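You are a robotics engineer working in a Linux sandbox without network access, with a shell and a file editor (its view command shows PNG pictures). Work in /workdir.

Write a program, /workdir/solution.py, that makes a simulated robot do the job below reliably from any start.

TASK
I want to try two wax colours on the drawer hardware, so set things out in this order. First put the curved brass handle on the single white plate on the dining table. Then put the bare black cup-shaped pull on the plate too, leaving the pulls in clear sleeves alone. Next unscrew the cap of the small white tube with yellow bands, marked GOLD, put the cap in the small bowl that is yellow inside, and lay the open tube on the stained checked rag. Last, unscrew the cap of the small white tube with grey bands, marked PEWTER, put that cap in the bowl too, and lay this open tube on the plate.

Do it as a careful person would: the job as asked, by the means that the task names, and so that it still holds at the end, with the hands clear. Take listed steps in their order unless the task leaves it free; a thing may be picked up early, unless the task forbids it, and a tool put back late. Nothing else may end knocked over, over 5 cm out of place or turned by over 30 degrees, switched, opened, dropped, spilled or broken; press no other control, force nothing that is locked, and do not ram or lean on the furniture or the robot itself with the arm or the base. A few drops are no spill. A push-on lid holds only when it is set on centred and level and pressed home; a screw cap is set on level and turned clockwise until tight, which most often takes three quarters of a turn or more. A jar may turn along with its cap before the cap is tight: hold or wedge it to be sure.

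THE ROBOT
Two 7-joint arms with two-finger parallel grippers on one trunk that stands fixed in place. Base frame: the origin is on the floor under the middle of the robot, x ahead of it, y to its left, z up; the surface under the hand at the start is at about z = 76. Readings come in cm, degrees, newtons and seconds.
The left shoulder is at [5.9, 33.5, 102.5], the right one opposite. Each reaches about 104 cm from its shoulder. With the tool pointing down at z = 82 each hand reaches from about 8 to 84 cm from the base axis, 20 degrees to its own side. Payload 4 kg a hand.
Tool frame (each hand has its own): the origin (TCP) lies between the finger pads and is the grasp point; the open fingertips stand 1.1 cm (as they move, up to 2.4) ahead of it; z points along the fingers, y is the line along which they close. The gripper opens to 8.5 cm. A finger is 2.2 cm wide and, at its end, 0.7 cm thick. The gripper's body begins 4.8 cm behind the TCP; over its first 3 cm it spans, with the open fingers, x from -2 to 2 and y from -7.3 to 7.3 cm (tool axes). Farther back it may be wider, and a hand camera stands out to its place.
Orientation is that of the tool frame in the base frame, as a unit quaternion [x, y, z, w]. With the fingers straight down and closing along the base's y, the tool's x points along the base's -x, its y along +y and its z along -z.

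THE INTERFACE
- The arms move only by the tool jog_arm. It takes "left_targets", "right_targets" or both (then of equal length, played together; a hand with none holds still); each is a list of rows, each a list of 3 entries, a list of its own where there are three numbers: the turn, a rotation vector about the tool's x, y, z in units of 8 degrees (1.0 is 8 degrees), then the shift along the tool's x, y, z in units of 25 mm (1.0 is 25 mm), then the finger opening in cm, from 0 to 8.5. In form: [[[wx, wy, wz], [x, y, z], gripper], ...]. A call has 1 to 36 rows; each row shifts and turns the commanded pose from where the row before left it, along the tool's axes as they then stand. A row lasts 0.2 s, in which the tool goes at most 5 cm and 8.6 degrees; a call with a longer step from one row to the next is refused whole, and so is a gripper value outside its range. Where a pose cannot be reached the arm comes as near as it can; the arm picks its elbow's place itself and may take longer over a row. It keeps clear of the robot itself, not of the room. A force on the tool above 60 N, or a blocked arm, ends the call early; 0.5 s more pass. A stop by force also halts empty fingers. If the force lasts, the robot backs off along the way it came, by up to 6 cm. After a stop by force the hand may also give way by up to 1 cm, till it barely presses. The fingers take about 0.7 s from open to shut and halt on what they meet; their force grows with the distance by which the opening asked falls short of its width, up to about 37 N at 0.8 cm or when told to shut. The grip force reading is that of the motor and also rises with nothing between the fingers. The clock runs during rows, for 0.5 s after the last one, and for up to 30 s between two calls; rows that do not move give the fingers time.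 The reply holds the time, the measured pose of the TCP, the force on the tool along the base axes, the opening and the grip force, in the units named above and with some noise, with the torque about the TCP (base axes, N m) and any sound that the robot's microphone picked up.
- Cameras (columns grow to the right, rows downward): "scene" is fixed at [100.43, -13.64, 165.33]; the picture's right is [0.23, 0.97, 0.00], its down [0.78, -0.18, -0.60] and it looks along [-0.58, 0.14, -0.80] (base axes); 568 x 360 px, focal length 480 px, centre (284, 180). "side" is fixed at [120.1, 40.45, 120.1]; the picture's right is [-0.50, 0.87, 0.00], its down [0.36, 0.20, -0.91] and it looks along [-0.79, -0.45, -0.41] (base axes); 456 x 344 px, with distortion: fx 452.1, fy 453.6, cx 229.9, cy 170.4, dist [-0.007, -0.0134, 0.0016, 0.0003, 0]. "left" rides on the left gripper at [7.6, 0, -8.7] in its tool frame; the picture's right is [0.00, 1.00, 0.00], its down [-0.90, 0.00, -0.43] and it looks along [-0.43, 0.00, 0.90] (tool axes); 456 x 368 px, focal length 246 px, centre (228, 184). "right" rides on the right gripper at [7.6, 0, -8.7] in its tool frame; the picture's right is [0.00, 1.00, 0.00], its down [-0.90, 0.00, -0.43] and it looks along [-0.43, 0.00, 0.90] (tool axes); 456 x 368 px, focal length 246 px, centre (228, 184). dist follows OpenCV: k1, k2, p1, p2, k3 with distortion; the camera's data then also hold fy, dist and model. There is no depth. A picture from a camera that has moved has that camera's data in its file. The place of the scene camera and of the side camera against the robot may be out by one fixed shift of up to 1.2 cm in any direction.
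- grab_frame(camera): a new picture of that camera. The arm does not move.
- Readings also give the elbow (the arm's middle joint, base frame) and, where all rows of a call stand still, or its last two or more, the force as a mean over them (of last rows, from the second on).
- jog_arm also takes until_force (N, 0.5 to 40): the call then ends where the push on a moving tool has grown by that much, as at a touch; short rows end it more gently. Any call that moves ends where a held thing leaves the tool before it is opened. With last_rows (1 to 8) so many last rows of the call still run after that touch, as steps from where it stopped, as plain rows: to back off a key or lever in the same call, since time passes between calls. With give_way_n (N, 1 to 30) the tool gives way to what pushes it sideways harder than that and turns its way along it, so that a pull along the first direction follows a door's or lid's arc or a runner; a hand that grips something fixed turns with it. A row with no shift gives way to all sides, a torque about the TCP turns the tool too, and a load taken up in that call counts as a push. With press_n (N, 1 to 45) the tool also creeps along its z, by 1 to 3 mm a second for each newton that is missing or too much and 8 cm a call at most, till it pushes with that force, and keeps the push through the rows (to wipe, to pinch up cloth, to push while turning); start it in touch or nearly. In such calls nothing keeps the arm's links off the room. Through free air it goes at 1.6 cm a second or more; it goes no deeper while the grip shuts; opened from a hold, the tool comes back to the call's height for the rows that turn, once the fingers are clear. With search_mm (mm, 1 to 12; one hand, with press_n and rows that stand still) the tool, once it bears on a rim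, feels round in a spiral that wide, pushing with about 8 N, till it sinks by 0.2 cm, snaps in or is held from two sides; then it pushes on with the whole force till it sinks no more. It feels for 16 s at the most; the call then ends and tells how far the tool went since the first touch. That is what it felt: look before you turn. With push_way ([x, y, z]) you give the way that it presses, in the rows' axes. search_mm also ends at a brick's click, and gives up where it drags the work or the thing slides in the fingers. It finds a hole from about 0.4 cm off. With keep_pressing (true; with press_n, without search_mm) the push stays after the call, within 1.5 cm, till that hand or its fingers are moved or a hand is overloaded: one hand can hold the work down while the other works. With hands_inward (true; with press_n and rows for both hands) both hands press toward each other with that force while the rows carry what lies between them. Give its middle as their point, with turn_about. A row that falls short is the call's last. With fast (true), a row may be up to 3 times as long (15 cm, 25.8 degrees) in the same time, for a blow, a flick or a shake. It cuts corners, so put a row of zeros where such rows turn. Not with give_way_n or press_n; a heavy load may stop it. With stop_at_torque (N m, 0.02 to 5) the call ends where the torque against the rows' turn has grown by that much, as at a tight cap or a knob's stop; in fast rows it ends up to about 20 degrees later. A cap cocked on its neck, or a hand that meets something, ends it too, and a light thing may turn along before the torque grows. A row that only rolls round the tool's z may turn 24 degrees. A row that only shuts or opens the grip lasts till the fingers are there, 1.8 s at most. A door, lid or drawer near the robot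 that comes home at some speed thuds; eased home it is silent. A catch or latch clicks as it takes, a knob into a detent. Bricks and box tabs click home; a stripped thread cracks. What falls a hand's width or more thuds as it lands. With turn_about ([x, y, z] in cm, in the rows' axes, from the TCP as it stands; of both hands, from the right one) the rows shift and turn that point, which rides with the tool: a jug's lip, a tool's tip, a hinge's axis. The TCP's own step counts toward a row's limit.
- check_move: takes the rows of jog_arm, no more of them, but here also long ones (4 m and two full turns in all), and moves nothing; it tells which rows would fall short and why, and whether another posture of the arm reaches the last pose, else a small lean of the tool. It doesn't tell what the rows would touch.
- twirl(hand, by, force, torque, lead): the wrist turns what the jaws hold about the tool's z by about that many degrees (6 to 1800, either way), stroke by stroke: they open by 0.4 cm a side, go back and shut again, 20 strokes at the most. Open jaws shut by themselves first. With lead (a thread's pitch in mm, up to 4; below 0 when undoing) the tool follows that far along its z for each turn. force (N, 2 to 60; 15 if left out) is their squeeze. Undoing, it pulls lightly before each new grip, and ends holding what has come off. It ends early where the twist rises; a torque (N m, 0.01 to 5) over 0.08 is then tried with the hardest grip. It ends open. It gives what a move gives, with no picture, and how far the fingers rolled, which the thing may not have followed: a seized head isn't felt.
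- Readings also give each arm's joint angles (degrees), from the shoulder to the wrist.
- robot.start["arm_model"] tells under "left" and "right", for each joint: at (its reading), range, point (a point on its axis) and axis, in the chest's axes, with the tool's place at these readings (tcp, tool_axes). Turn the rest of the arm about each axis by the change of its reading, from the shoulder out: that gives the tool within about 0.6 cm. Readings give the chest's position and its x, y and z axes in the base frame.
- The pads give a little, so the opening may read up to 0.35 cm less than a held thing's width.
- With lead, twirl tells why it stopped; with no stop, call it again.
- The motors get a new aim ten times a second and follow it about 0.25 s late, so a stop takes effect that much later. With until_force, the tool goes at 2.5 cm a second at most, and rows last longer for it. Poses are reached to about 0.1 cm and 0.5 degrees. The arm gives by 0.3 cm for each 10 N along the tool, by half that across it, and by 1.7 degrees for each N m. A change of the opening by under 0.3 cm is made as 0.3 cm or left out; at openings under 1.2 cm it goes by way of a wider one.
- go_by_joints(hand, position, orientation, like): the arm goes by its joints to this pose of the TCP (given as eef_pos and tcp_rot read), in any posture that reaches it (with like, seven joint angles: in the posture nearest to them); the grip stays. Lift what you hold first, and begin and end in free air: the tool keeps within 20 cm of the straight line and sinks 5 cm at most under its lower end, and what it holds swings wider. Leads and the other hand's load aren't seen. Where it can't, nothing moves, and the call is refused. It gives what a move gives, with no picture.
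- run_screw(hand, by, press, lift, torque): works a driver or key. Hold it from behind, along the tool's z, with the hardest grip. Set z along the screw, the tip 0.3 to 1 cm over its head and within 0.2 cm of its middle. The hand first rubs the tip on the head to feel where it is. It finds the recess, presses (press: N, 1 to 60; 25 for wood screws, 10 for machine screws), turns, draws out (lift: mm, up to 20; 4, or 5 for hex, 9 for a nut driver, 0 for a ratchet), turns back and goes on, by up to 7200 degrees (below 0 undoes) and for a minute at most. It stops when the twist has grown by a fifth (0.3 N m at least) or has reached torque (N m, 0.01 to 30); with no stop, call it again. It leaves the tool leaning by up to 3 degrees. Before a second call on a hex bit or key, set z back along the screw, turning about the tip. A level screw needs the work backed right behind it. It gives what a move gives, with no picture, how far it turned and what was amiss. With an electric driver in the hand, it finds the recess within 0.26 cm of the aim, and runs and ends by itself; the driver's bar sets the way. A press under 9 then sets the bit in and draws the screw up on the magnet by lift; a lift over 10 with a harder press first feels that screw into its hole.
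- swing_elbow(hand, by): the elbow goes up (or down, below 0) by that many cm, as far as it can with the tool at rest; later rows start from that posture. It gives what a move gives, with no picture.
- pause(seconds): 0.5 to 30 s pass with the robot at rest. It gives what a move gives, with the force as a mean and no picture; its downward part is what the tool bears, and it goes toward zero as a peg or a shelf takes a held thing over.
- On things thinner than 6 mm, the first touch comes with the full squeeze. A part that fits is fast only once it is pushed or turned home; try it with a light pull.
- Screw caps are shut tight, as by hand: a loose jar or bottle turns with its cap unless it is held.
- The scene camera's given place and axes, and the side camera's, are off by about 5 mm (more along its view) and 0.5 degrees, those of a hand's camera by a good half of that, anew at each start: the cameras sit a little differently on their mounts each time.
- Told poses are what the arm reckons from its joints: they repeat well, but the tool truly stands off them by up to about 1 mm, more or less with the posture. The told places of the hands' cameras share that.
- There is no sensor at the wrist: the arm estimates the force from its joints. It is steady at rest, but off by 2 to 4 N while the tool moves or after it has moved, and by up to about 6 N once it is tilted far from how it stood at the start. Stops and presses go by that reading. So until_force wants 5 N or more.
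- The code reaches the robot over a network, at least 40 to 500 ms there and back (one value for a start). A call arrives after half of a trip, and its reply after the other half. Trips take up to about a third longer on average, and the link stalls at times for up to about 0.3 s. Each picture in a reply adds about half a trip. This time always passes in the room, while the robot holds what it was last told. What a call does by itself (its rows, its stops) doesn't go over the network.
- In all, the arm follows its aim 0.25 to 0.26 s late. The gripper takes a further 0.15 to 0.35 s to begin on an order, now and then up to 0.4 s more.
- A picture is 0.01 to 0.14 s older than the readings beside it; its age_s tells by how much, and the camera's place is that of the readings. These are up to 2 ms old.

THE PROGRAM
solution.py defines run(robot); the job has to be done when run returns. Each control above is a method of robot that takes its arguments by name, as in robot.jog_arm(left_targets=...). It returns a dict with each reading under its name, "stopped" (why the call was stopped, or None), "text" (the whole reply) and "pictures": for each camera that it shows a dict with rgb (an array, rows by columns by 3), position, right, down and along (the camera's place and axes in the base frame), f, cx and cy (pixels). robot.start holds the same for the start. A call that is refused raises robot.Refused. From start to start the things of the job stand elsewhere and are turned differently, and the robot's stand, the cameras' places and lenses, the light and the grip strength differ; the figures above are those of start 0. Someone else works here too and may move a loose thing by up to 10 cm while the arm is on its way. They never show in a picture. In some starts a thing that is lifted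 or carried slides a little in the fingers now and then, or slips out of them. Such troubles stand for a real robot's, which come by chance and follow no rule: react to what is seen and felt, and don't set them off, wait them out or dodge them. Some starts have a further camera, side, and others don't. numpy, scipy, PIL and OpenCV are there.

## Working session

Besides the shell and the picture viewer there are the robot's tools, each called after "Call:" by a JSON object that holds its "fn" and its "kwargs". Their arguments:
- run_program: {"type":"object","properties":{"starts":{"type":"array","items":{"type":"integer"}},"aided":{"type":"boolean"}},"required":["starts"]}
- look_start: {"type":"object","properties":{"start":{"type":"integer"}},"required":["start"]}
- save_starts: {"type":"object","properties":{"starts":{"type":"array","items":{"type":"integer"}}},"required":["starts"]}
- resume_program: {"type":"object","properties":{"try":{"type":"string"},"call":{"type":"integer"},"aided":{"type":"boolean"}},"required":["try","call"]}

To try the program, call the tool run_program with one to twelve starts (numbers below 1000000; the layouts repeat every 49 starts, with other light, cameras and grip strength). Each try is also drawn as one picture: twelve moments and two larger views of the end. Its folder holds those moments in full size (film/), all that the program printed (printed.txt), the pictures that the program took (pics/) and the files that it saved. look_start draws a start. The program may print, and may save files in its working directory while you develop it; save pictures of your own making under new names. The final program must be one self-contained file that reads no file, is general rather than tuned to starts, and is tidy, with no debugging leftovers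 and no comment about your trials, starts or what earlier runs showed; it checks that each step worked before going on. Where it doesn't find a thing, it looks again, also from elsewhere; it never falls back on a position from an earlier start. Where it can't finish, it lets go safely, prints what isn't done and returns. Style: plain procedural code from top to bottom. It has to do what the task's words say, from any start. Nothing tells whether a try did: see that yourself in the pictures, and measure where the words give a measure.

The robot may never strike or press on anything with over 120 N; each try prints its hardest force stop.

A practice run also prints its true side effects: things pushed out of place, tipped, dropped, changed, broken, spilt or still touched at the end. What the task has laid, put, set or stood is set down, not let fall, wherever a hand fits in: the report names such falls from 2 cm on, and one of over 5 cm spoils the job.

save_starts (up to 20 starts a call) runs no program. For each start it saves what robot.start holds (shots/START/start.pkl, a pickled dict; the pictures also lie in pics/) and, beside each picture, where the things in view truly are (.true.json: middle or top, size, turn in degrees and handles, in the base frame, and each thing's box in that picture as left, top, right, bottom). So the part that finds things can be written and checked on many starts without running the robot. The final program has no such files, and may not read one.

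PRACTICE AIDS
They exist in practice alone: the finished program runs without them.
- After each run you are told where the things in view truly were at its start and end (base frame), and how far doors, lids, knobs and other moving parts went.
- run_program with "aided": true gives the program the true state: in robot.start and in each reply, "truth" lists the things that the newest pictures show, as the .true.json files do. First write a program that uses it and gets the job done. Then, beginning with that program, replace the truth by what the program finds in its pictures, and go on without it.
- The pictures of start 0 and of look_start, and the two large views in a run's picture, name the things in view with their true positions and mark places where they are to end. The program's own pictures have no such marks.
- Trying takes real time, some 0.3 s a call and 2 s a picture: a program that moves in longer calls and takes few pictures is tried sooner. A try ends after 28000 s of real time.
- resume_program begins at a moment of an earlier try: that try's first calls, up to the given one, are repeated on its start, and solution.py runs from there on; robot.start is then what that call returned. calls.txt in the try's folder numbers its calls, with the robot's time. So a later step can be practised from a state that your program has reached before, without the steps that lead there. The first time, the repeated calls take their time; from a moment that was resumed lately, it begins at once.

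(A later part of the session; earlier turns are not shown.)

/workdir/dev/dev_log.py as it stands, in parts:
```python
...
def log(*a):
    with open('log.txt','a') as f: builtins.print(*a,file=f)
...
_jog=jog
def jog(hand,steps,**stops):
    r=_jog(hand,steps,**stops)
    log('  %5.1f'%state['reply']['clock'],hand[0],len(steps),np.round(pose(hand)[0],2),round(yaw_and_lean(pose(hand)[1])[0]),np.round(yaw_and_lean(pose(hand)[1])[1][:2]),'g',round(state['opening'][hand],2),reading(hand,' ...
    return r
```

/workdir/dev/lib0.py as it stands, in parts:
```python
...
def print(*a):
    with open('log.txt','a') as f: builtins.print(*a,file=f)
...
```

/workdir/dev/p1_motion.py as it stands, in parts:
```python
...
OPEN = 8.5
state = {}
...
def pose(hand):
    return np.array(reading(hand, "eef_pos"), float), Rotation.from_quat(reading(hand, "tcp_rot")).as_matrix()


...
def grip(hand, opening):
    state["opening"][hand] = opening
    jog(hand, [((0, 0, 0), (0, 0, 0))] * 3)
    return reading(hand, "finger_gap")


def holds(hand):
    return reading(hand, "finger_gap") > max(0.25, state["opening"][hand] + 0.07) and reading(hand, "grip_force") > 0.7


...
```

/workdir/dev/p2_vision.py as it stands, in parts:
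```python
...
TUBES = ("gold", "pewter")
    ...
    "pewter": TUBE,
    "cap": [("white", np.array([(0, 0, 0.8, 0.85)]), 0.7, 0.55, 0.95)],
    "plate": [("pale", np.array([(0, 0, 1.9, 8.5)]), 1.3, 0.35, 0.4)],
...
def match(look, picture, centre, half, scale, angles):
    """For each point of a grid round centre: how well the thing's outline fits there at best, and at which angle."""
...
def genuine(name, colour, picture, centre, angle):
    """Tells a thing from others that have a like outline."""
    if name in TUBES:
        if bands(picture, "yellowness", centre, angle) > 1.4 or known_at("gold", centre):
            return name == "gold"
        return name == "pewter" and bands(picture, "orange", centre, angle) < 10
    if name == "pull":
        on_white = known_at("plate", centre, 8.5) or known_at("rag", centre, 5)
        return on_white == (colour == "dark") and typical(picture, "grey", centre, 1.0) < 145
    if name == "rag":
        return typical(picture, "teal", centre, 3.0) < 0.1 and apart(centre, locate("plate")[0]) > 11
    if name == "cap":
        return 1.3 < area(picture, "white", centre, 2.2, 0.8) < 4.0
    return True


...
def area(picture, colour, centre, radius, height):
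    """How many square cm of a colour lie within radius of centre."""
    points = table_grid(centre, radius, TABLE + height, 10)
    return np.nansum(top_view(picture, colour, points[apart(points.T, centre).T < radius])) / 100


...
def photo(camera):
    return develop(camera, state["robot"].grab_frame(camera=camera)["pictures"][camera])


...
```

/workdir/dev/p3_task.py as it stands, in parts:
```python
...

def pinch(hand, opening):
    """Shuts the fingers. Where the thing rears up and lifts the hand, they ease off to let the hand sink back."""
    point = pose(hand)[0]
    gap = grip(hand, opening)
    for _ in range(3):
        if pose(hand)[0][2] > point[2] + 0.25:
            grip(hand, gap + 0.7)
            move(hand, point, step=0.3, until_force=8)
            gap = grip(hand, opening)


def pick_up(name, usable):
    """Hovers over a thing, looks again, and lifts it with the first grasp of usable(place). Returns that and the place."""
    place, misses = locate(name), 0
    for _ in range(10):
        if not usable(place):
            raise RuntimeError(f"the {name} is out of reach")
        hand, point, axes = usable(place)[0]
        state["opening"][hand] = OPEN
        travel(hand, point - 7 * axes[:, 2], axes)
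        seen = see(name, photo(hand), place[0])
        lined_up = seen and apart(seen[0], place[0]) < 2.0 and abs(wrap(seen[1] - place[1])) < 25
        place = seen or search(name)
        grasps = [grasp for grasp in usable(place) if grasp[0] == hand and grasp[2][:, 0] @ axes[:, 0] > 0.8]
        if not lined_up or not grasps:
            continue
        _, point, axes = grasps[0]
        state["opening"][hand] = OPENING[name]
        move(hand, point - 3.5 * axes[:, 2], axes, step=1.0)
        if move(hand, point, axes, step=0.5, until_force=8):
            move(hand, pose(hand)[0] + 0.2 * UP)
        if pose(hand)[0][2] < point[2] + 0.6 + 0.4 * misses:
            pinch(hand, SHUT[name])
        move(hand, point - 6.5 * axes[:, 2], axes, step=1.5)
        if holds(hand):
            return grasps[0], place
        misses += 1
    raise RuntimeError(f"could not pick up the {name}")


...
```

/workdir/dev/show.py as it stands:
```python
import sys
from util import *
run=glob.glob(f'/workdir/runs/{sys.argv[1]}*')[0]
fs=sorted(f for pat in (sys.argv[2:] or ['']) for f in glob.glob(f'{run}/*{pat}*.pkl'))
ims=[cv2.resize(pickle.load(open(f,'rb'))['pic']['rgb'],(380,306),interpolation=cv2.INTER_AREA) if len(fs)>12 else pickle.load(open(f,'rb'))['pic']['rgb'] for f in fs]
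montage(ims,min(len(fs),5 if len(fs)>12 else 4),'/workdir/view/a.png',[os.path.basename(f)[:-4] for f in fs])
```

Call:
{"fn": "run_program", "kwargs": {"starts": [86,31,2,98], "aided": true}}

```text
start 86: the program ran to its end; ended at 80 s after 33 calls; force stops 0; side effects: none; picture: runs/024_start86/film.png
truly, at the start (base frame, cm): curved brass handle middle [52.0, 3.2, 76.5], turned -93.0 degrees; tea plate middle [30.3, 1.1, 77.0], turned -173.0 degrees; cup pull middle [78.4, 5.2, 77.1], turned -88.0 degrees; gold wax tube middle [46.6, -8.6, 76.7], turned 110.0 degrees; small bowl middle [29.4, -50.9, 78.3], turned 111.0 degrees; checked rag middle [42.9, 28.0, 76.3], its own corners [[37.8, 36.7, 76.8], [35.5, 26.0, 76.3], [52.8, 20.3, 76.1], [53.7, 24.9, 76.6]], 100% lying open; pewter wax tube middle [45.3, -19.0, 76.7], turned 120.0 degrees; tube cap middle [48.5, -17.1, 77.2], turned 120.0 degrees; tube cap middle [50.1, -7.3, 77.2], turned 110.0 degrees; pull sleeve middle [61.9, -19.3, 77.0], its own corners [[65.4, -11.6, 76.8], [56.2, -12.8, 76.4], [59.2, -27.1, 77.0], [67.3, -25.7, 77.0]], 92% lying open; wrapped cup pull middle [62.2, -20.4, 77.2], turned 100.0 degrees; pull sleeve middle [62.7, -1.8, 77.0], its own corners [[55.8, -6.7, 76.9], [64.4, -10.3, 76.4], [69.0, 3.6, 77.0], [61.2, 6.4, 77.0]], 93% lying open; wrapped cup pull middle [63.0, -0.7, 77.2], turned -110.0 degrees; empty sleeve middle [56.0, -37.8, 76.1], its own corners [[52.7, -46.2, 76.2], [61.9, -44.5, 76.3], [59.2, -29.8, 76.1], [50.2, -31.4, 76.3]], 100% lying open; pull sleeve middle [73.2, -35.0, 77.0], its own corners [[65.3, -32.2, 76.8], [67.3, -41.4, 76.4], [81.3, -37.1, 77.0], [79.2, -29.2, 77.1]], 92% lying open; wrapped cup pull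 middle [74.3, -34.7, 77.2], turned -165.0 degrees
truly, at the end (base frame, cm): curved brass handle middle [52.0, 3.2, 76.5], turned -93.0 degrees; tea plate middle [30.3, 1.1, 77.0], turned -173.0 degrees; cup pull middle [27.3, 1.8, 77.6], turned 79.0 degrees; gold wax tube middle [46.6, -8.6, 76.7], turned 110.0 degrees; small bowl middle [29.4, -50.9, 78.3], turned 111.0 degrees; checked rag middle [42.9, 28.0, 76.3], its own corners [[37.8, 36.7, 76.8], [35.5, 26.0, 76.3], [52.8, 20.3, 76.1], [53.7, 24.9, 76.6]], 100% lying open; pewter wax tube middle [45.3, -19.0, 76.7], turned 120.0 degrees; tube cap middle [50.1, -7.3, 77.2], turned 110.0 degrees; empty sleeve middle [56.0, -37.8, 76.1], its own corners [[52.7, -46.2, 76.2], [61.9, -44.5, 76.3], [59.2, -29.8, 76.1], [50.2, -31.4, 76.3]], 100% lying open; tube cap middle [48.5, -17.1, 77.2], turned 120.0 degrees; wrapped cup pull middle [62.2, -20.4, 77.2], turned 100.0 degrees; pull sleeve middle [61.9, -19.3, 77.0], its own corners [[65.4, -11.6, 76.8], [56.2, -12.8, 76.4], [59.2, -27.1, 77.0], [67.3, -25.7, 77.0]], 92% lying open; pull sleeve middle [62.7, -1.8, 77.0], its own corners [[55.8, -6.7, 76.9], [64.4, -10.3, 76.4], [69.0, 3.6, 77.0], [61.2, 6.4, 77.0]], 93% lying open; wrapped cup pull middle [63.0, -0.7, 77.2], turned -110.0 degrees; pull sleeve middle [73.2, -35.0, 77.0], its own corners [[65.3, -32.2, 76.8], [67.3, -41.4, 76.4], [81.3, -37.1, 77.0], [79.2, -29.2, 77.1]], 92% lying open; wrapped cup pull middle [74.3, -34.7, 77.2], turned -165.0 degrees

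start 31: the program ran to its end; ended at 83 s after 44 calls; force stops 0; side effects: none; picture: runs/024_start31/film.png
truly, at the start (base frame, cm): curved brass handle middle [69.4, 9.5, 76.5], turned 179.0 degrees; tea plate middle [45.0, 8.0, 77.0], turned -90.0 degrees; cup pull middle [81.7, 3.1, 77.1], turned 35.0 degrees; gold wax tube middle [51.6, -8.6, 76.7], turned 110.0 degrees; small bowl middle [40.0, -38.3, 78.3], turned 157.0 degrees; checked rag middle [47.9, 28.0, 76.3], its own corners [[42.8, 36.7, 76.8], [40.5, 26.0, 76.3], [57.8, 20.3, 76.1], [58.7, 24.9, 76.6]], 100% lying open; pewter wax tube middle [50.3, -19.0, 76.7], turned 120.0 degrees; tube cap middle [53.5, -17.1, 77.2], turned 120.0 degrees; tube cap middle [55.1, -7.3, 77.2], turned 110.0 degrees; wrapped cup pull middle [68.0, -0.7, 77.2], turned -110.0 degrees; pull sleeve middle [66.9, -19.3, 77.0], its own corners [[70.4, -11.6, 76.8], [61.2, -12.8, 76.4], [64.2, -27.1, 77.0], [72.3, -25.7, 77.0]], 92% lying open; wrapped cup pull middle [67.2, -20.4, 77.2], turned 100.0 degrees; pull sleeve middle [67.7, -1.8, 77.0], its own corners [[60.8, -6.7, 76.9], [69.4, -10.3, 76.4], [74.0, 3.6, 77.0], [66.2, 6.4, 77.0]], 93% lying open; empty sleeve middle [61.0, -37.8, 76.1], its own corners [[57.7, -46.2, 76.2], [66.9, -44.5, 76.3], [64.2, -29.8, 76.1], [55.2, -31.4, 76.3]], 100% lying open; machine screw middle [80.2, 14.5, 76.4], turned 37.0 degrees; machine screw middle [80.8, 14.2, 76.4], turned -142.0 degrees
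truly, at the end (base frame, cm): curved brass handle middle [69.4, 9.5, 76.5], turned 179.0 degrees; tea plate middle [45.0, 8.0, 77.0], turned -90.0 degrees; cup pull middle [48.9, 7.0, 77.3], turned 68.0 degrees; gold wax tube middle [51.6, -8.6, 76.7], turned 110.0 degrees; small bowl middle [40.0, -38.3, 78.3], turned 157.0 degrees; checked rag middle [47.9, 28.0, 76.3], its own corners [[42.8, 36.7, 76.8], [40.5, 26.0, 76.3], [57.8, 20.3, 76.1], [58.7, 24.9, 76.6]], 100% lying open; pewter wax tube middle [50.3, -19.0, 76.7], turned 120.0 degrees; tube cap middle [55.1, -7.3, 77.2], turned 110.0 degrees; wrapped cup pull middle [68.0, -0.7, 77.2], turned -110.0 degrees; pull sleeve middle [67.7, -1.8, 77.0], its own corners [[60.8, -6.7, 76.9], [69.4, -10.3, 76.4], [74.0, 3.6, 77.0], [66.2, 6.4, 77.0]], 93% lying open; tube cap middle [53.5, -17.1, 77.2], turned 120.0 degrees; machine screw middle [80.2, 14.5, 76.4], turned 37.0 degrees; machine screw middle [80.8, 14.2, 76.4], turned -142.0 degrees; pull sleeve middle [66.9, -19.3, 77.0], its own corners [[70.4, -11.6, 76.8], [61.2, -12.8, 76.4], [64.2, -27.1, 77.0], [72.3, -25.7, 77.0]], 92% lying open; screw bag middle [80.8, 14.1, 76.4], its own corners [[84.0, 13.6, 76.2], [82.1, 17.1, 76.2], [77.8, 14.5, 76.5], [79.4, 11.4, 76.5]], 98% lying open; wrapped cup pull middle [67.2, -20.4, 77.2], turned 100.0 degrees

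start 2: the program ran to its end; ended at 53 s after 28 calls; force stops 0; side effects: none; picture: runs/024_start2/film.png
truly, at the start (base frame, cm): curved brass handle middle [63.5, 23.2, 76.5], turned 171.0 degrees; tea plate middle [30.0, -8.4, 77.0], turned 89.0 degrees; cup pull middle [68.5, 9.5, 77.1], turned -98.0 degrees; gold wax tube middle [46.6, -13.6, 76.7], turned 110.0 degrees; small bowl middle [30.6, -58.1, 78.3], turned -52.0 degrees; checked rag middle [42.9, 23.0, 76.3], its own corners [[37.8, 31.7, 76.8], [35.5, 21.0, 76.3], [52.8, 15.3, 76.1], [53.7, 19.9, 76.6]], 100% lying open; pewter wax tube middle [45.3, -24.0, 76.7], turned 120.0 degrees; tube cap middle [48.5, -22.1, 77.2], turned 120.0 degrees; tube cap middle [50.1, -12.3, 77.2], turned 110.0 degrees; pull sleeve middle [61.9, -24.3, 77.0], its own corners [[65.4, -16.6, 76.8], [56.2, -17.8, 76.4], [59.2, -32.1, 77.0], [67.3, -30.7, 77.0]], 92% lying open; wrapped cup pull middle [62.2, -25.4, 77.2], turned 100.0 degrees; pull sleeve middle [62.7, -6.8, 77.0], its own corners [[55.8, -11.7, 76.9], [64.4, -15.3, 76.4], [69.0, -1.4, 77.0], [61.2, 1.4, 77.0]], 93% lying open; wrapped cup pull middle [63.0, -5.7, 77.2], turned -110.0 degrees; empty sleeve middle [56.0, -42.8, 76.1], its own corners [[52.7, -51.2, 76.2], [61.9, -49.5, 76.3], [59.2, -34.8, 76.1], [50.2, -36.4, 76.3]], 100% lying open; pull sleeve middle [73.2, -40.0, 77.0], its own corners [[65.3, -37.2, 76.8], [67.3, -46.4, 76.4], [81.3, -42.1, 77.0], [79.2, -34.2, 77.1]], 92% lying open; wrapped cup pull middle [74.3, -39.7, 77.2], turned -165.0 degrees
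truly, at the end (base frame, cm): curved brass handle middle [63.5, 23.2, 76.5], turned 171.0 degrees; tea plate middle [30.0, -8.4, 77.0], turned 89.0 degrees; cup pull middle [27.1, -8.8, 77.6], turned 95.0 degrees; gold wax tube middle [46.6, -13.6, 76.7], turned 110.0 degrees; small bowl middle [30.6, -58.1, 78.3], turned -52.0 degrees; checked rag middle [42.9, 23.0, 76.3], its own corners [[37.8, 31.7, 76.8], [35.5, 21.0, 76.3], [52.8, 15.3, 76.1], [53.7, 19.9, 76.6]], 100% lying open; pewter wax tube middle [45.3, -24.0, 76.7], turned 120.0 degrees; tube cap middle [50.1, -12.3, 77.2], turned 110.0 degrees; tube cap middle [48.5, -22.1, 77.2], turned 120.0 degrees; empty sleeve middle [56.0, -42.8, 76.1], its own corners [[52.7, -51.2, 76.2], [61.9, -49.5, 76.3], [59.2, -34.8, 76.1], [50.2, -36.4, 76.3]], 100% lying open; wrapped cup pull middle [62.2, -25.4, 77.2], turned 100.0 degrees; pull sleeve middle [61.9, -24.3, 77.0], its own corners [[65.4, -16.6, 76.8], [56.2, -17.8, 76.4], [59.2, -32.1, 77.0], [67.3, -30.7, 77.0]], 92% lying open; pull sleeve middle [62.7, -6.8, 77.0], its own corners [[55.8, -11.7, 76.9], [64.4, -15.3, 76.4], [69.0, -1.4, 77.0], [61.2, 1.4, 77.0]], 93% lying open; wrapped cup pull middle [63.0, -5.7, 77.2], turned -110.0 degrees; pull sleeve middle [73.2, -40.0, 77.0], its own corners [[65.3, -37.2, 76.8], [67.3, -46.4, 76.4], [81.3, -42.1, 77.0], [79.2, -34.2, 77.1]], 92% lying open; machine screw middle [69.7, -58.1, 76.3], turned -20.0 degrees

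start 98: the program ran to its end; ended at 38 s after 19 calls; force stops 0; side effects: none; picture: runs/024_start98/film.png
truly, at the start (base frame, cm): curved brass handle middle [64.0, 10.8, 76.5], turned -166.0 degrees; tea plate middle [43.5, 8.6, 77.0], turned 6.0 degrees; cup pull middle [66.3, 30.0, 77.1], turned 103.0 degrees; gold wax tube middle [46.6, -8.6, 76.7], turned 110.0 degrees; small bowl middle [40.1, -39.2, 78.3], turned -133.0 degrees; checked rag middle [42.9, 28.0, 76.3], its own corners [[37.8, 36.7, 76.8], [35.5, 26.0, 76.3], [52.8, 20.3, 76.1], [53.7, 24.9, 76.6]], 100% lying open; pewter wax tube middle [45.3, -19.0, 76.7], turned 120.0 degrees; tube cap middle [50.1, -7.3, 77.2], turned 110.0 degrees; tube cap middle [48.5, -17.1, 77.2], turned 120.0 degrees; pull sleeve middle [62.7, -1.8, 77.0], its own corners [[55.8, -6.7, 76.9], [64.4, -10.3, 76.4], [69.0, 3.6, 77.0], [61.2, 6.4, 77.0]], 93% lying open; wrapped cup pull middle [63.0, -0.7, 77.2], turned -110.0 degrees; pull sleeve middle [61.9, -19.3, 77.0], its own corners [[65.4, -11.6, 76.8], [56.2, -12.8, 76.4], [59.2, -27.1, 77.0], [67.3, -25.7, 77.0]], 92% lying open; wrapped cup pull middle [62.2, -20.4, 77.2], turned 100.0 degrees; machine screw middle [75.2, 14.5, 76.4], turned 37.0 degrees; machine screw middle [75.8, 14.2, 76.4], turned -142.0 degrees; screw bag middle [75.8, 14.1, 76.4], its own corners [[79.0, 13.6, 76.2], [77.1, 17.1, 76.2], [72.8, 14.5, 76.5], [74.4, 11.4, 76.5]], 98% lying open
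truly, at the end (base frame, cm): curved brass handle middle [64.0, 10.8, 76.5], turned -166.0 degrees; tea plate middle [43.5, 8.6, 77.0], turned 6.0 degrees; cup pull middle [40.6, 9.0, 77.6], turned 84.0 degrees; gold wax tube middle [46.6, -8.6, 76.7], turned 110.0 degrees; small bowl middle [40.1, -39.2, 78.3], turned -133.0 degrees; checked rag middle [42.9, 28.0, 76.3], its own corners [[37.8, 36.7, 76.8], [35.5, 26.0, 76.3], [52.8, 20.3, 76.1], [53.7, 24.9, 76.6]], 100% lying open; pewter wax tube middle [45.3, -19.0, 76.7], turned 120.0 degrees; tube cap middle [50.1, -7.3, 77.2], turned 110.0 degrees; wrapped cup pull middle [63.0, -0.7, 77.2], turned -110.0 degrees; pull sleeve middle [62.7, -1.8, 77.0], its own corners [[55.8, -6.7, 76.9], [64.4, -10.3, 76.4], [69.0, 3.6, 77.0], [61.2, 6.4, 77.0]], 93% lying open; empty sleeve middle [56.0, -37.8, 76.1], its own corners [[52.7, -46.2, 76.2], [61.9, -44.5, 76.3], [59.2, -29.8, 76.1], [50.2, -31.4, 76.3]], 100% lying open; tube cap middle [48.5, -17.1, 77.2], turned 120.0 degrees; wrapped cup pull middle [62.2, -20.4, 77.2], turned 100.0 degrees; pull sleeve middle [61.9, -19.3, 77.0], its own corners [[65.4, -11.6, 76.8], [56.2, -12.8, 76.4], [59.2, -27.1, 77.0], [67.3, -25.7, 77.0]], 92% lying open; machine screw middle [75.2, 14.5, 76.4], turned 37.0 degrees; machine screw middle [75.8, 14.2, 76.4], turned -142.0 degrees
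```

```bash
cd /workdir/runs; for s in 86 2 98; do echo == $s; awk '/pickup-pull/{f=1} f' 024_start$s/log.txt | grep "^  " | sed -n 2,9p | cut -c1-100; done; echo == 31;  awk '/pickup-pull/{f=1} f' 024_start31/log.txt | grep -v SIGHT| cut -c1-120
```

```text
== 86
   35.9 l 7 [78.24  6.04 78.82] 92 [  5. -20.] g 5.6 5.64 0.0 F [-0.1, -0.6, 1.6] q [-6. 71. 76.] e 
   38.1 l 3 [78.75  6.03 80.3 ] 92 [  6. -20.] g 0.0 0.56 41.8 F [2.0, 1.1, 14.1] q [-6. 71. 76.] e 
   40.5 l 3 [78.75  6.05 80.25] 92 [  6. -20.] g 1.26 1.28 0.0 F [-1.1, 1.0, 1.5] q [-6. 71. 76.] e 
   41.9 l 6 [78.51  5.99 79.66] 92 [  5. -20.] g 1.26 1.33 0.9 F [-1.3, 1.2, 1.9] q [-5. 72. 76.] e 
   48.2 l 3 [78.6   6.   79.91] 92 [  5. -20.] g 0.0 0.59 18.8 F [-0.7, -0.1, 3.0] q [-6. 73. 76.] e
   50.8 l 3 [78.56  6.02 79.63] 92 [  5. -20.] g 1.29 1.28 0.0 F [-1.2, 0.4, 0.7] q [-6. 72. 76.] e 
   52.2 l 3 [78.22  6.   78.73] 92 [  5. -20.] g 1.29 1.28 0.0 F [-0.4, 0.6, 0.5] q [-6. 70. 76.] e 
   54.1 l 3 [78.24  5.99 78.76] 92 [  5. -20.] g 0.0 1.09 43.5 F [-0.2, 0.5, 0.8] q [-6. 70. 76.] e 
== 2
   27.4 l 8 [68.18  9.19 78.5 ] 82 [-0.  0.] g 5.6 5.63 0.0 F [-0.3, 0.6, -0.7] q [11. 68. 72.] e 12
   29.6 l 3 [68.14  9.13 78.51] 82 [-0.  0.] g 0.0 1.12 35.3 F [-0.1, -0.5, 1.4] q [11. 68. 72.] e 1
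   31.2 l 5 [68.2   9.22 84.95] 82 [-0. -0.] g 0.0 1.12 34.4 F [-1.2, -0.8, -3.2] q [10. 76. 72.] e 
   33.1 r 3 [ 42.05 -43.97 102.06] -107 [ 0. -0.] g 8.5 8.51 0.0 F [-0.7, -0.6, 1.3] q [ 8. 70. 81.]
   37.7 l 20 [ 28.15 -12.11  86.9 ] -115 [0. 0.] g 0.0 1.12 35.3 F [-1.4, 0.2, -0.9] q [ -21.   56. 
   39.9 l 7 [26.18 -8.64 84.48] -90 [-25.   0.] g 0.0 1.12 35.2 F [-0.1, -1.1, 0.2] q [ -36.   74. -
   41.7 l 6 [26.16 -8.59 81.64] -90 [-25.  -0.] g 0.0 1.12 35.3 F [-0.8, -0.2, -1.8] q [ -38.   71. 
   44.3 l 10 [26.11 -8.61 79.19] -90 [-25.   0.] g 0.0 1.12 34.6 F [-0.1, -0.1, -1.2] q [ -40.   69.
== 98
    9.6 l 8 [66.35 29.87 78.42] 104 [-0. -0.] g 5.6 5.64 0.1 F [0.1, -0.1, -0.4] q [-0. 56. 74.] e 1
   11.8 l 3 [66.36 29.83 78.52] 104 [ 0. -0.] g 0.0 1.08 35.1 F [1.4, 0.0, 1.1] q [-0. 56. 74.] e 12
   13.7 l 5 [66.28 29.89 84.92] 104 [0. 0.] g 0.0 1.08 36.1 F [0.2, 0.6, -2.1] q [ 0. 64. 73.] e 130
   16.4 r 9 [ 41.97 -36.06 101.96] -44 [0. 0.] g 8.5 8.52 0.0 F [-1.1, 0.0, 0.1] q [  0.  69. 140.] 
   19.1 l 9 [43.41 13.11 87.11] 90 [0. 0.] g 0.0 1.08 35.8 F [1.0, 0.6, 0.5] q [ 3. 46. 59.] e 140 
   21.5 l 4 [39.65  8.39 84.59] 90 [-25.  -0.] g 0.0 1.08 35.6 F [1.5, 1.0, -3.4] q [-6. 71. 63.] e 
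   23.8 l 6 [39.43  8.46 81.5 ] 90 [-25.   0.] g 0.0 1.08 36.0 F [0.8, 1.1, -1.2] q [-5. 68. 63.] e 
   26.9 l 10 [39.63  8.44 79.1 ] 90 [-25.   0.] g 0.0 1.08 35.4 F [1.2, 2.7, -0.9] q [-5. 65. 63.] e
== 31
PIC 9 pickup-pull right
SEE pull (array([81.8,  3.1]), 126) true ([81.7, 3.1, 77.1], 35.0, 0)
   19.1 r 4 [79.82  1.67 81.85] -144 [19. 14.] g 5.6 5.59 0.1 F [0.9, -3.7, -1.0] q [ 6. 52. 11.] e 118 
   21.1 r 7 [81.07  2.55 78.73] -144 [19. 14.] g 5.6 5.59 0.1 F [1.0, -2.4, 0.9] q [ 6. 53. 11.] e 114 
   23.0 r 3 [81.18  2.94 80.35] -144 [20. 15.] g 0.0 2.16 24.7 F [-3.5, -1.0, 12.7] q [ 6. 52. 12.] e 115 
   25.7 r 3 [81.26  2.97 80.69] -144 [20. 15.] g 2.86 2.88 0.1 F [1.5, -2.0, -0.1] q [ 6. 52. 12.] e 115 
   27.2 r 7 [81.17  2.51 78.85] -144 [20. 14.] g 2.86 2.88 0.2 F [0.8, -1.3, 1.8] q [ 6. 53. 11.] e 114 STOP stopped in 
   28.9 r 3 [81.32  2.6  79.76] -144 [20. 14.] g 0.0 1.08 25.0 F [0.8, -2.8, 8.7] q [ 6. 52. 11.] e 115 
   31.0 r 3 [81.34  2.64 79.77] -144 [21. 14.] g 1.78 1.79 0.0 F [1.7, -2.0, -0.6] q [ 6. 52. 11.] e 115 
   32.5 r 4 [81.1   2.56 78.91] -144 [20. 14.] g 1.78 1.79 0.2 F [1.4, -2.5, 0.2] q [ 6. 52. 12.] e 115 STOP stopped in 
   34.4 r 3 [81.24  2.63 79.62] -144 [20. 14.] g 0.0 0.92 24.7 F [1.6, -1.8, 4.2] q [ 6. 51. 12.] e 115 
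   36.6 r 3 [81.28  2.65 79.59] -144 [20. 14.] g 1.62 1.63 0.1 F [1.4, -2.0, -0.6] q [ 6. 51. 11.] e 115 
   37.8 r 3 [81.1   2.55 78.89] -144 [20. 14.] g 1.62 1.63 0.1 F [-0.3, -0.8, 5.6] q [ 6. 51. 12.] e 115 
   39.6 r 3 [81.04  2.67 78.93] -144 [20. 15.] g 0.0 0.0 17.8 F [-2.4, 0.0, 7.1] q [ 6. 51. 12.] e 115 
   41.3 r 5 [78.73  0.89 83.71] -144 [19. 14.] g 0.0 0.0 18.1 F [-1.5, -1.5, 0.6] q [ 6. 52. 11.] e 120 
   42.8 r 1 [78.75  0.82 84.59] -144 [19. 14.] g 8.5 8.51 0.0 F [0.3, -1.0, 0.6] q [ 6. 53. 11.] e 121 
   43.6 r 1 [78.72  0.92 85.18] -144 [19. 14.] g 8.5 8.51 0.1 F [1.3, -2.7, 0.2] q [ 6. 52. 11.] e 121 
PIC 10 pickup-pull right
SEE pull (array([83.8,  1.7]), 304) true ([83.2, 1.7, 76.8], 37.0, 159)
   49.8 r 23 [79.68 -1.18 84.58] 34 [27. 18.] g 8.5 8.51 0.0 F [0.6, -1.6, 0.1] q [ -40.   38. -143.] e 124 
PIC 11 pickup-pull right
SEE pull (array([84.7,  2.4]), 298) true ([83.2, 1.7, 76.8], 37.0, 159)
   51.9 r 4 [82.13  0.17 81.82] 28 [24. 22.] g 5.6 5.63 0.0 F [1.1, -3.8, 0.1] q [ -44.   42. -147.] e 120 
   53.9 r 7 [83.62  1.32 78.98] 28 [25. 22.] g 5.6 5.63 0.0 F [1.4, -1.2, 0.0] q [ -44.   43. -150.] e 116 
   56.0 r 3 [83.8   1.43 79.68] 28 [25. 23.] g 0.0 0.85 24.7 F [0.8, -3.2, 6.1] q [ -44.   43. -150.] e 116 
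   58.1 r 3 [83.79  1.4  79.65] 28 [25. 23.] g 1.55 1.61 0.6 F [0.5, -4.3, -1.7] q [ -44.   43. -149.] e 116 
   59.3 r 3 [83.55  1.26 78.76] 28 [25. 22.] g 1.55 1.61 1.0 F [-0.1, -3.8, 4.2] q [ -44.   42. -149.] e 116 
   61.6 r 3 [83.66  1.33 79.14] 28 [25. 22.] g 0.0 0.97 22.8 F [2.1, -2.8, 7.8] q [ -44.   42. -149.] e 116 
   63.2 r 5 [80.77 -0.97 83.47] 28 [24. 22.] g 0.0 0.71 17.2 F [0.9, -2.5, -2.1] q [ -44.   42. -146.] e 122 
   64.5 l 3 [ 42.05  44.34 101.98] 60 [ 0. -0.] g 8.5 8.51 0.1 F [1.3, -1.7, 2.8] q [  3.  70. 134.] e 144 
   65.3 r 1 [80.72 -1.01 84.44] 28 [24. 22.] g 0.0 0.71 17.6 F [0.9, -2.4, 1.2] q [ -43.   43. -147.] e 122 
   68.3 r 11 [46.13 12.4  86.96] 77 [-0. -0.] g 0.0 0.71 17.9 F [-1.3, -3.8, -0.9] q [ -18.   69. -140.] e 130 
PIC 12 carryto-plate right
SEE plate (array([44.92,  7.99]), 0) true ([45.0, 8.0, 77.0], -90.0, 0)
   71.0 r 9 [48.18  6.6  84.51] 102 [30. 34.] g 0.0 0.71 17.3 F [2.3, -1.7, -0.9] q [ -10.  -26. -103.] e 135 
   72.9 r 6 [48.28  6.59 82.23] 103 [30. 34.] g 0.0 0.76 17.8 F [3.3, -3.9, 6.8] q [  -9.  -30. -102.] e 133 
   74.1 r 12 [48.23  6.59 82.23] 103 [30. 34.] g 0.0 0.76 17.7 F [2.4, -2.4, 0.4] q [  -9.  -30. -102.] e 133 STOP stopp
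   74.9 r 1 [48.08  6.5  82.3 ] 103 [30. 33.] g 0.0 0.76 18.0 F [2.2, -1.8, -1.8] q [ -10.  -28. -102.] e 133 
   77.2 r 8 [46.77  6.51 82.7 ] 103 [30. 33.] g 4.06 4.05 0.1 F [1.2, -3.2, 0.5] q [ -11.  -30. -102.] e 134 
   78.4 r 3 [46.8  6.5 82.7] 102 [30. 33.] g 4.06 4.05 0.1 F [1.1, -3.3, 0.4] q [ -11.  -30. -102.] e 134 
   79.9 r 4 [45.43  4.9  84.87] 102 [30. 33.] g 4.06 4.05 0.0 F [0.6, -3.0, 1.2] q [ -11.  -29. -103.] e 136 
SET_DOWN right True
   82.6 r 9 [42.9  10.53 92.97] 128 [ 0. -0.] g 8.5 8.49 0.1 F [1.0, -2.6, -0.1] q [ -8.  71. -96.] e 134 
PIC 13 putonplate-pull right
SEE plate (array([45.12,  7.99]), 0) true ([45.0, 8.0, 77.0], -90.0, 0)
AREA dark 33.7
```

```bash
cd /workdir/dev; cat > t_lift.py <<'E'


def run(robot):
    state.update(robot=robot, reply=robot.start, places={}, offset={}, gains={}, opening=dict(left=0,right=OPEN), strokes={name: 0 for name in TUBES})
    state['n']=10
    for k in range(14):
        if k in(0,2,5): photo('left')
        jog('left',[((0,0,0),(0,0,-.25))]*2)
    photo('left')
E
cat p1_motion.py p2_vision.py p3_task.py dev_log.py t_lift.py > ../solution.py
```

```text
(no output)
```

Call:
{"fn": "resume_program", "kwargs": {"try": "023_start86", "call": 32}}

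```text
start 86: the program ran to its end; ended at 90 s after 18 calls; force stops 0; side effects: pull was dropped, not set down; cup pull was let fall 7 cm into its place; picture: runs/025_start86/film.png
truly, at the start (base frame, cm): curved brass handle middle [52.0, 3.2, 76.5], turned -93.0 degrees; tea plate middle [30.3, 1.1, 77.0], turned -173.0 degrees; cup pull middle [78.4, 5.2, 77.1], turned -88.0 degrees; gold wax tube middle [46.6, -8.6, 76.7], turned 110.0 degrees; small bowl middle [29.4, -50.9, 78.3], turned 111.0 degrees; checked rag middle [42.9, 28.0, 76.3], its own corners [[37.8, 36.7, 76.8], [35.5, 26.0, 76.3], [52.8, 20.3, 76.1], [53.7, 24.9, 76.6]], 100% lying open; pewter wax tube middle [45.3, -19.0, 76.7], turned 120.0 degrees; tube cap middle [48.5, -17.1, 77.2], turned 120.0 degrees; tube cap middle [50.1, -7.3, 77.2], turned 110.0 degrees; pull sleeve middle [61.9, -19.3, 77.0], its own corners [[65.4, -11.6, 76.8], [56.2, -12.8, 76.4], [59.2, -27.1, 77.0], [67.3, -25.7, 77.0]], 92% lying open; wrapped cup pull middle [62.2, -20.4, 77.2], turned 100.0 degrees; pull sleeve middle [62.7, -1.8, 77.0], its own corners [[55.8, -6.7, 76.9], [64.4, -10.3, 76.4], [69.0, 3.6, 77.0], [61.2, 6.4, 77.0]], 93% lying open; wrapped cup pull middle [63.0, -0.7, 77.2], turned -110.0 degrees; empty sleeve middle [56.0, -37.8, 76.1], its own corners [[52.7, -46.2, 76.2], [61.9, -44.5, 76.3], [59.2, -29.8, 76.1], [50.2, -31.4, 76.3]], 100% lying open; pull sleeve middle [73.2, -35.0, 77.0], its own corners [[65.3, -32.2, 76.8], [67.3, -41.4, 76.4], [81.3, -37.1, 77.0], [79.2, -29.2, 77.1]], 92% lying open; wrapped cup pull middle [74.3, -34.7, 77.2], turned -165.0 degrees
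truly, at the end (base frame, cm): curved brass handle middle [34.9, 1.1, 78.0], turned -89.0 degrees; tea plate middle [30.6, 1.2, 77.0], turned -173.0 degrees; cup pull middle [80.3, 9.1, 76.8], turned -31.0 degrees; gold wax tube middle [46.6, -8.6, 76.7], turned 110.0 degrees; small bowl middle [29.4, -50.9, 78.3], turned 111.0 degrees; checked rag middle [42.9, 28.0, 76.3], its own corners [[37.8, 36.7, 76.8], [35.5, 26.0, 76.3], [52.8, 20.3, 76.1], [53.7, 24.9, 76.6]], 100% lying open; pewter wax tube middle [45.3, -19.0, 76.7], turned 120.0 degrees; screw bag middle [75.8, 14.2, 76.4], its own corners [[79.0, 13.6, 76.2], [77.1, 17.1, 76.2], [72.8, 14.5, 76.5], [74.5, 11.3, 76.4]], 99% lying open; torn blister card middle [90.1, 9.0, 77.5], turned 155.0 degrees; wrapped cup pull middle [63.0, -0.7, 77.2], turned -110.0 degrees; pull sleeve middle [62.7, -1.8, 77.0], its own corners [[55.8, -6.7, 76.9], [64.4, -10.3, 76.4], [69.0, 3.6, 77.0], [61.2, 6.4, 77.0]], 93% lying open; tube cap middle [92.6, 28.6, 77.2], turned -60.0 degrees; empty sleeve middle [56.0, -37.8, 76.1], its own corners [[52.7, -46.2, 76.2], [61.9, -44.5, 76.3], [59.2, -29.8, 76.1], [50.2, -31.4, 76.3]], 100% lying open; copper wax tube middle [95.9, 30.5, 76.7], turned -60.0 degrees; tube cap middle [48.5, -17.1, 77.2], turned 120.0 degrees; tube cap middle [50.1, -7.3, 77.2], turned 110.0 degrees
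```

```bash
cd /workdir/dev; grep "^  " ../runs/025_start86/log.txt | cut -c1-130; python3 show.py 025_start86
```

```text
   71.5 l 2 [78.47  6.21 79.74] 92 [  5. -20.] g 0 0.92 43.2 F [0.0, -0.1, 0.9] q [-6. 71. 76.] e 113 
   72.8 l 2 [78.41  6.38 80.26] 92 [  5. -20.] g 0 0.92 43.7 F [-0.6, -0.2, 0.7] q [-6. 71. 76.] e 114 
   74.6 l 2 [78.32  6.5  80.71] 92 [  5. -20.] g 0 0.92 43.8 F [-0.8, 1.0, 1.1] q [-6. 71. 76.] e 114 
   75.8 l 2 [78.29  6.69 81.2 ] 92 [  5. -20.] g 0 0.92 44.6 F [-0.6, 0.8, -0.2] q [-6. 71. 76.] e 115 
   77.1 l 2 [78.23  6.92 81.62] 92 [  5. -20.] g 0 0.92 44.0 F [-1.1, 0.0, 0.7] q [-6. 72. 76.] e 115 
   78.8 l 2 [78.15  7.07 82.02] 92 [  5. -20.] g 0 0.88 43.6 F [-0.3, 0.6, 0.5] q [-6. 72. 76.] e 115 
   80.0 l 2 [78.12  7.2  82.56] 92 [  5. -20.] g 0 0.88 43.7 F [-0.8, -0.8, 0.4] q [-6. 72. 76.] e 116 
   81.3 l 2 [78.15  7.4  83.11] 92 [  5. -20.] g 0 0.88 43.6 F [-1.7, -0.3, 1.6] q [-6. 73. 76.] e 116 
   82.5 l 2 [78.07  7.6  83.54] 92 [  5. -20.] g 0 0.88 43.9 F [-1.1, -0.6, 0.6] q [-6. 73. 76.] e 116 
   83.7 l 2 [77.98  7.77 83.93] 92 [  5. -20.] g 0 0.88 43.8 F [0.3, -0.2, 0.6] q [-6. 73. 76.] e 116 
   84.9 l 2 [78.02  7.94 84.44] 92 [  5. -20.] g 0 0.88 44.1 F [0.1, 0.3, -1.4] q [-6. 74. 76.] e 117 
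   86.4 l 2 [77.96  8.11 84.92] 92 [  5. -20.] g 0 0.0 35.4 F [-0.8, 0.4, 0.2] q [-6. 74. 76.] e 117 STOP stopped in row 2 (left h
   87.7 l 2 [77.89  8.3  85.43] 92 [  5. -20.] g 0 0.0 35.1 F [-1.5, 1.0, 1.8] q [-6. 74. 76.] e 117 
   88.9 l 2 [77.86  8.43 85.86] 92 [  5. -20.] g 0 0.0 35.4 F [-0.7, 1.3, 0.9] q [-6. 75. 76.] e 118 
```

View /workdir/view/a.png

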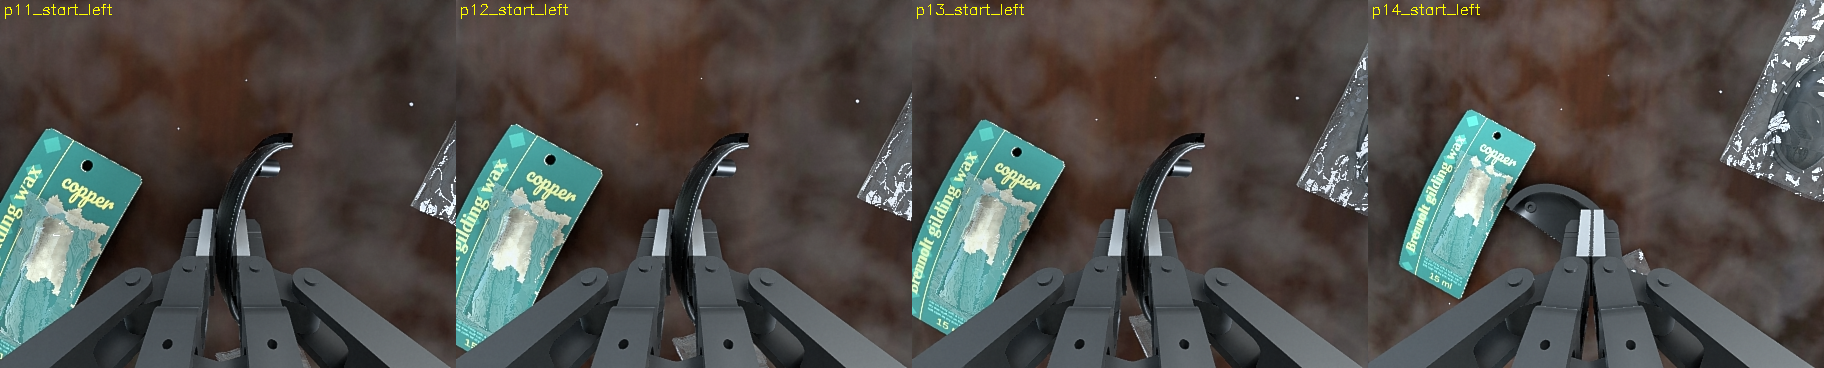

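```bash
cd /workdir/dev; python3 - <<'E'
s=open('p3_task.py').read()
old=s[s.index('def pinch('):s.index('def pick_up(')]
new='''def pinch(hand, opening):
    """Shuts the fingers. Where the thing jams aslant and lifts the hand, they ease off to let the hand sink back."""
    point = pose(hand)[0]
    gap = grip(hand, opening)
    if gap > 1.3 and pose(hand)[0][2] > point[2] + 0.4:
        grip(hand, gap + 0.6)
        move(hand, point, step=0.3, until_force=8)
        grip(hand, opening)


'''
s=s.replace(old,new)
s=s.replace('''        move(hand, point - 6.5 * axes[:, 2], axes, step=1.5)
        if holds(hand):
            return grasps[0], place
''','''        grasp = hand, pose(hand)[0], axes
        move(hand, point - 6.5 * axes[:, 2], axes, step=1.5)
        if holds(hand):
            return grasp, place
''')
open('p3_task.py','w').write(s)
s=open('p2_vision.py').read()
s=s.replace('"cap": [("white"','"cap": [("pale"').replace('area(picture, "white", centre, 2.2','area(picture, "white", centre, 2.2')
open('p2_vision.py','w').write(s)
E
cat > t_drop.py <<'E'


# ---- experiment: let things fall on purpose. DROPS: (calling function, thing or hand) -> how many times
def _drop(hand):
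    o=state['opening'][hand]; log('DROP',hand)
    _jog(hand,[((0,0,0),(0,0,0))]*1,opening=4.5); _jog(hand,[((0,0,0),(0,0,0))]*1,opening=o); _jog(hand,[((0,0,0),(0,0,0))]*2)
def _stack():
    f=_sys._getframe(1); n=[]
    while f:
        n.append(f.f_code.co_name+('-'+str(f.f_locals.get('name',f.f_locals.get('count'))) if 'name' in f.f_code.co_varnames[:f.f_code.co_argcount] or 'count' in f.f_code.co_varnames[:f.f_code.co_argcount] else '')); f=f.f_back
    return n
_move=move
def move(hand,*a,**k):
    r=_move(hand,*a,**k)
    st=_stack()
    for d in DROPS:
        if d[-1]>0 and holds(hand) and pose(hand)[0][2]>83.5 and all(x in st or x==hand for x in d[:-1]):
            d[-1]-=1; _drop(hand); break
    return r
E
cat > t_drop1.py <<'E'
DROPS=[['pick_up-handle',1],['pick_up-pull',3],['draw_cap','unscrew-gold','right',0],['open_tube-gold','left',0]]
_open_tube=open_tube
def open_tube(name):
    _open_tube(name)
    if name=='gold': _drop('right')
    else: _drop('left')
E
cat p1_motion.py p2_vision.py p3_task.py dev_log.py t_drop.py t_drop1.py > ../solution.py
cd ../runs; python3 - <<'E'
import glob,re
for d in sorted(glob.glob('019*')+glob.glob('023*')+glob.glob('024*')):
    first={};out=[]
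    for l in open(d+'/log.txt'):
        m=re.match(r'SEE (\w+) .* true \(\[([-\d.]+), ([-\d.]+)',l)
        if m:
            n,x,y=m.group(1),float(m.group(2)),float(m.group(3))
            if n in first and abs(first[n][0]-x)+abs(first[n][1]-y)>1.5: out.append((n,first[n],(x,y)))
            first[n]=x,y
    print(d,out)
E
```

```text
019_start2 [('handle', (63.5, 23.2), (34.7, -9.1))]
019_start3 []
019_start37 [('handle', (52.0, 3.2), (34.9, 0.8)), ('handle', (34.6, 0.9), (32.9, 0.5)), ('handle', (32.2, 0.6), (34.7, 0.7)), ('handle', (34.6, 0.7), (35.9, -0.2)), ('handle', (35.8, -0.2), (37.2, 1.0))]
019_start4 [('handle', (67.6, 12.6), (48.5, 6.9)), ('handle', (47.3, 7.2), (48.8, 7.4)), ('handle', (47.9, 7.6), (46.0, 7.0))]
023_start15 [('gold', (46.6, -18.6), (45.9, -20.0)), ('gold', (45.9, -20.0), (52.4, -2.0)), ('pewter', (45.3, -29.0), (48.1, -7.9))]
023_start22 [('pewter', (45.3, -29.0), (50.2, -10.5))]
023_start28 [('pewter', (45.3, -29.0), (48.9, -7.9))]
023_start37 []
023_start51 []
023_start66 []
023_start86 [('pull', (78.4, 5.2), (84.1, 5.2))]
023_start98 [('gold', (46.6, -8.6), (45.2, -9.9))]
024_start2 []
024_start31 [('pull', (81.7, 3.1), (83.2, 1.7))]
024_start86 []
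024_start98 []
```

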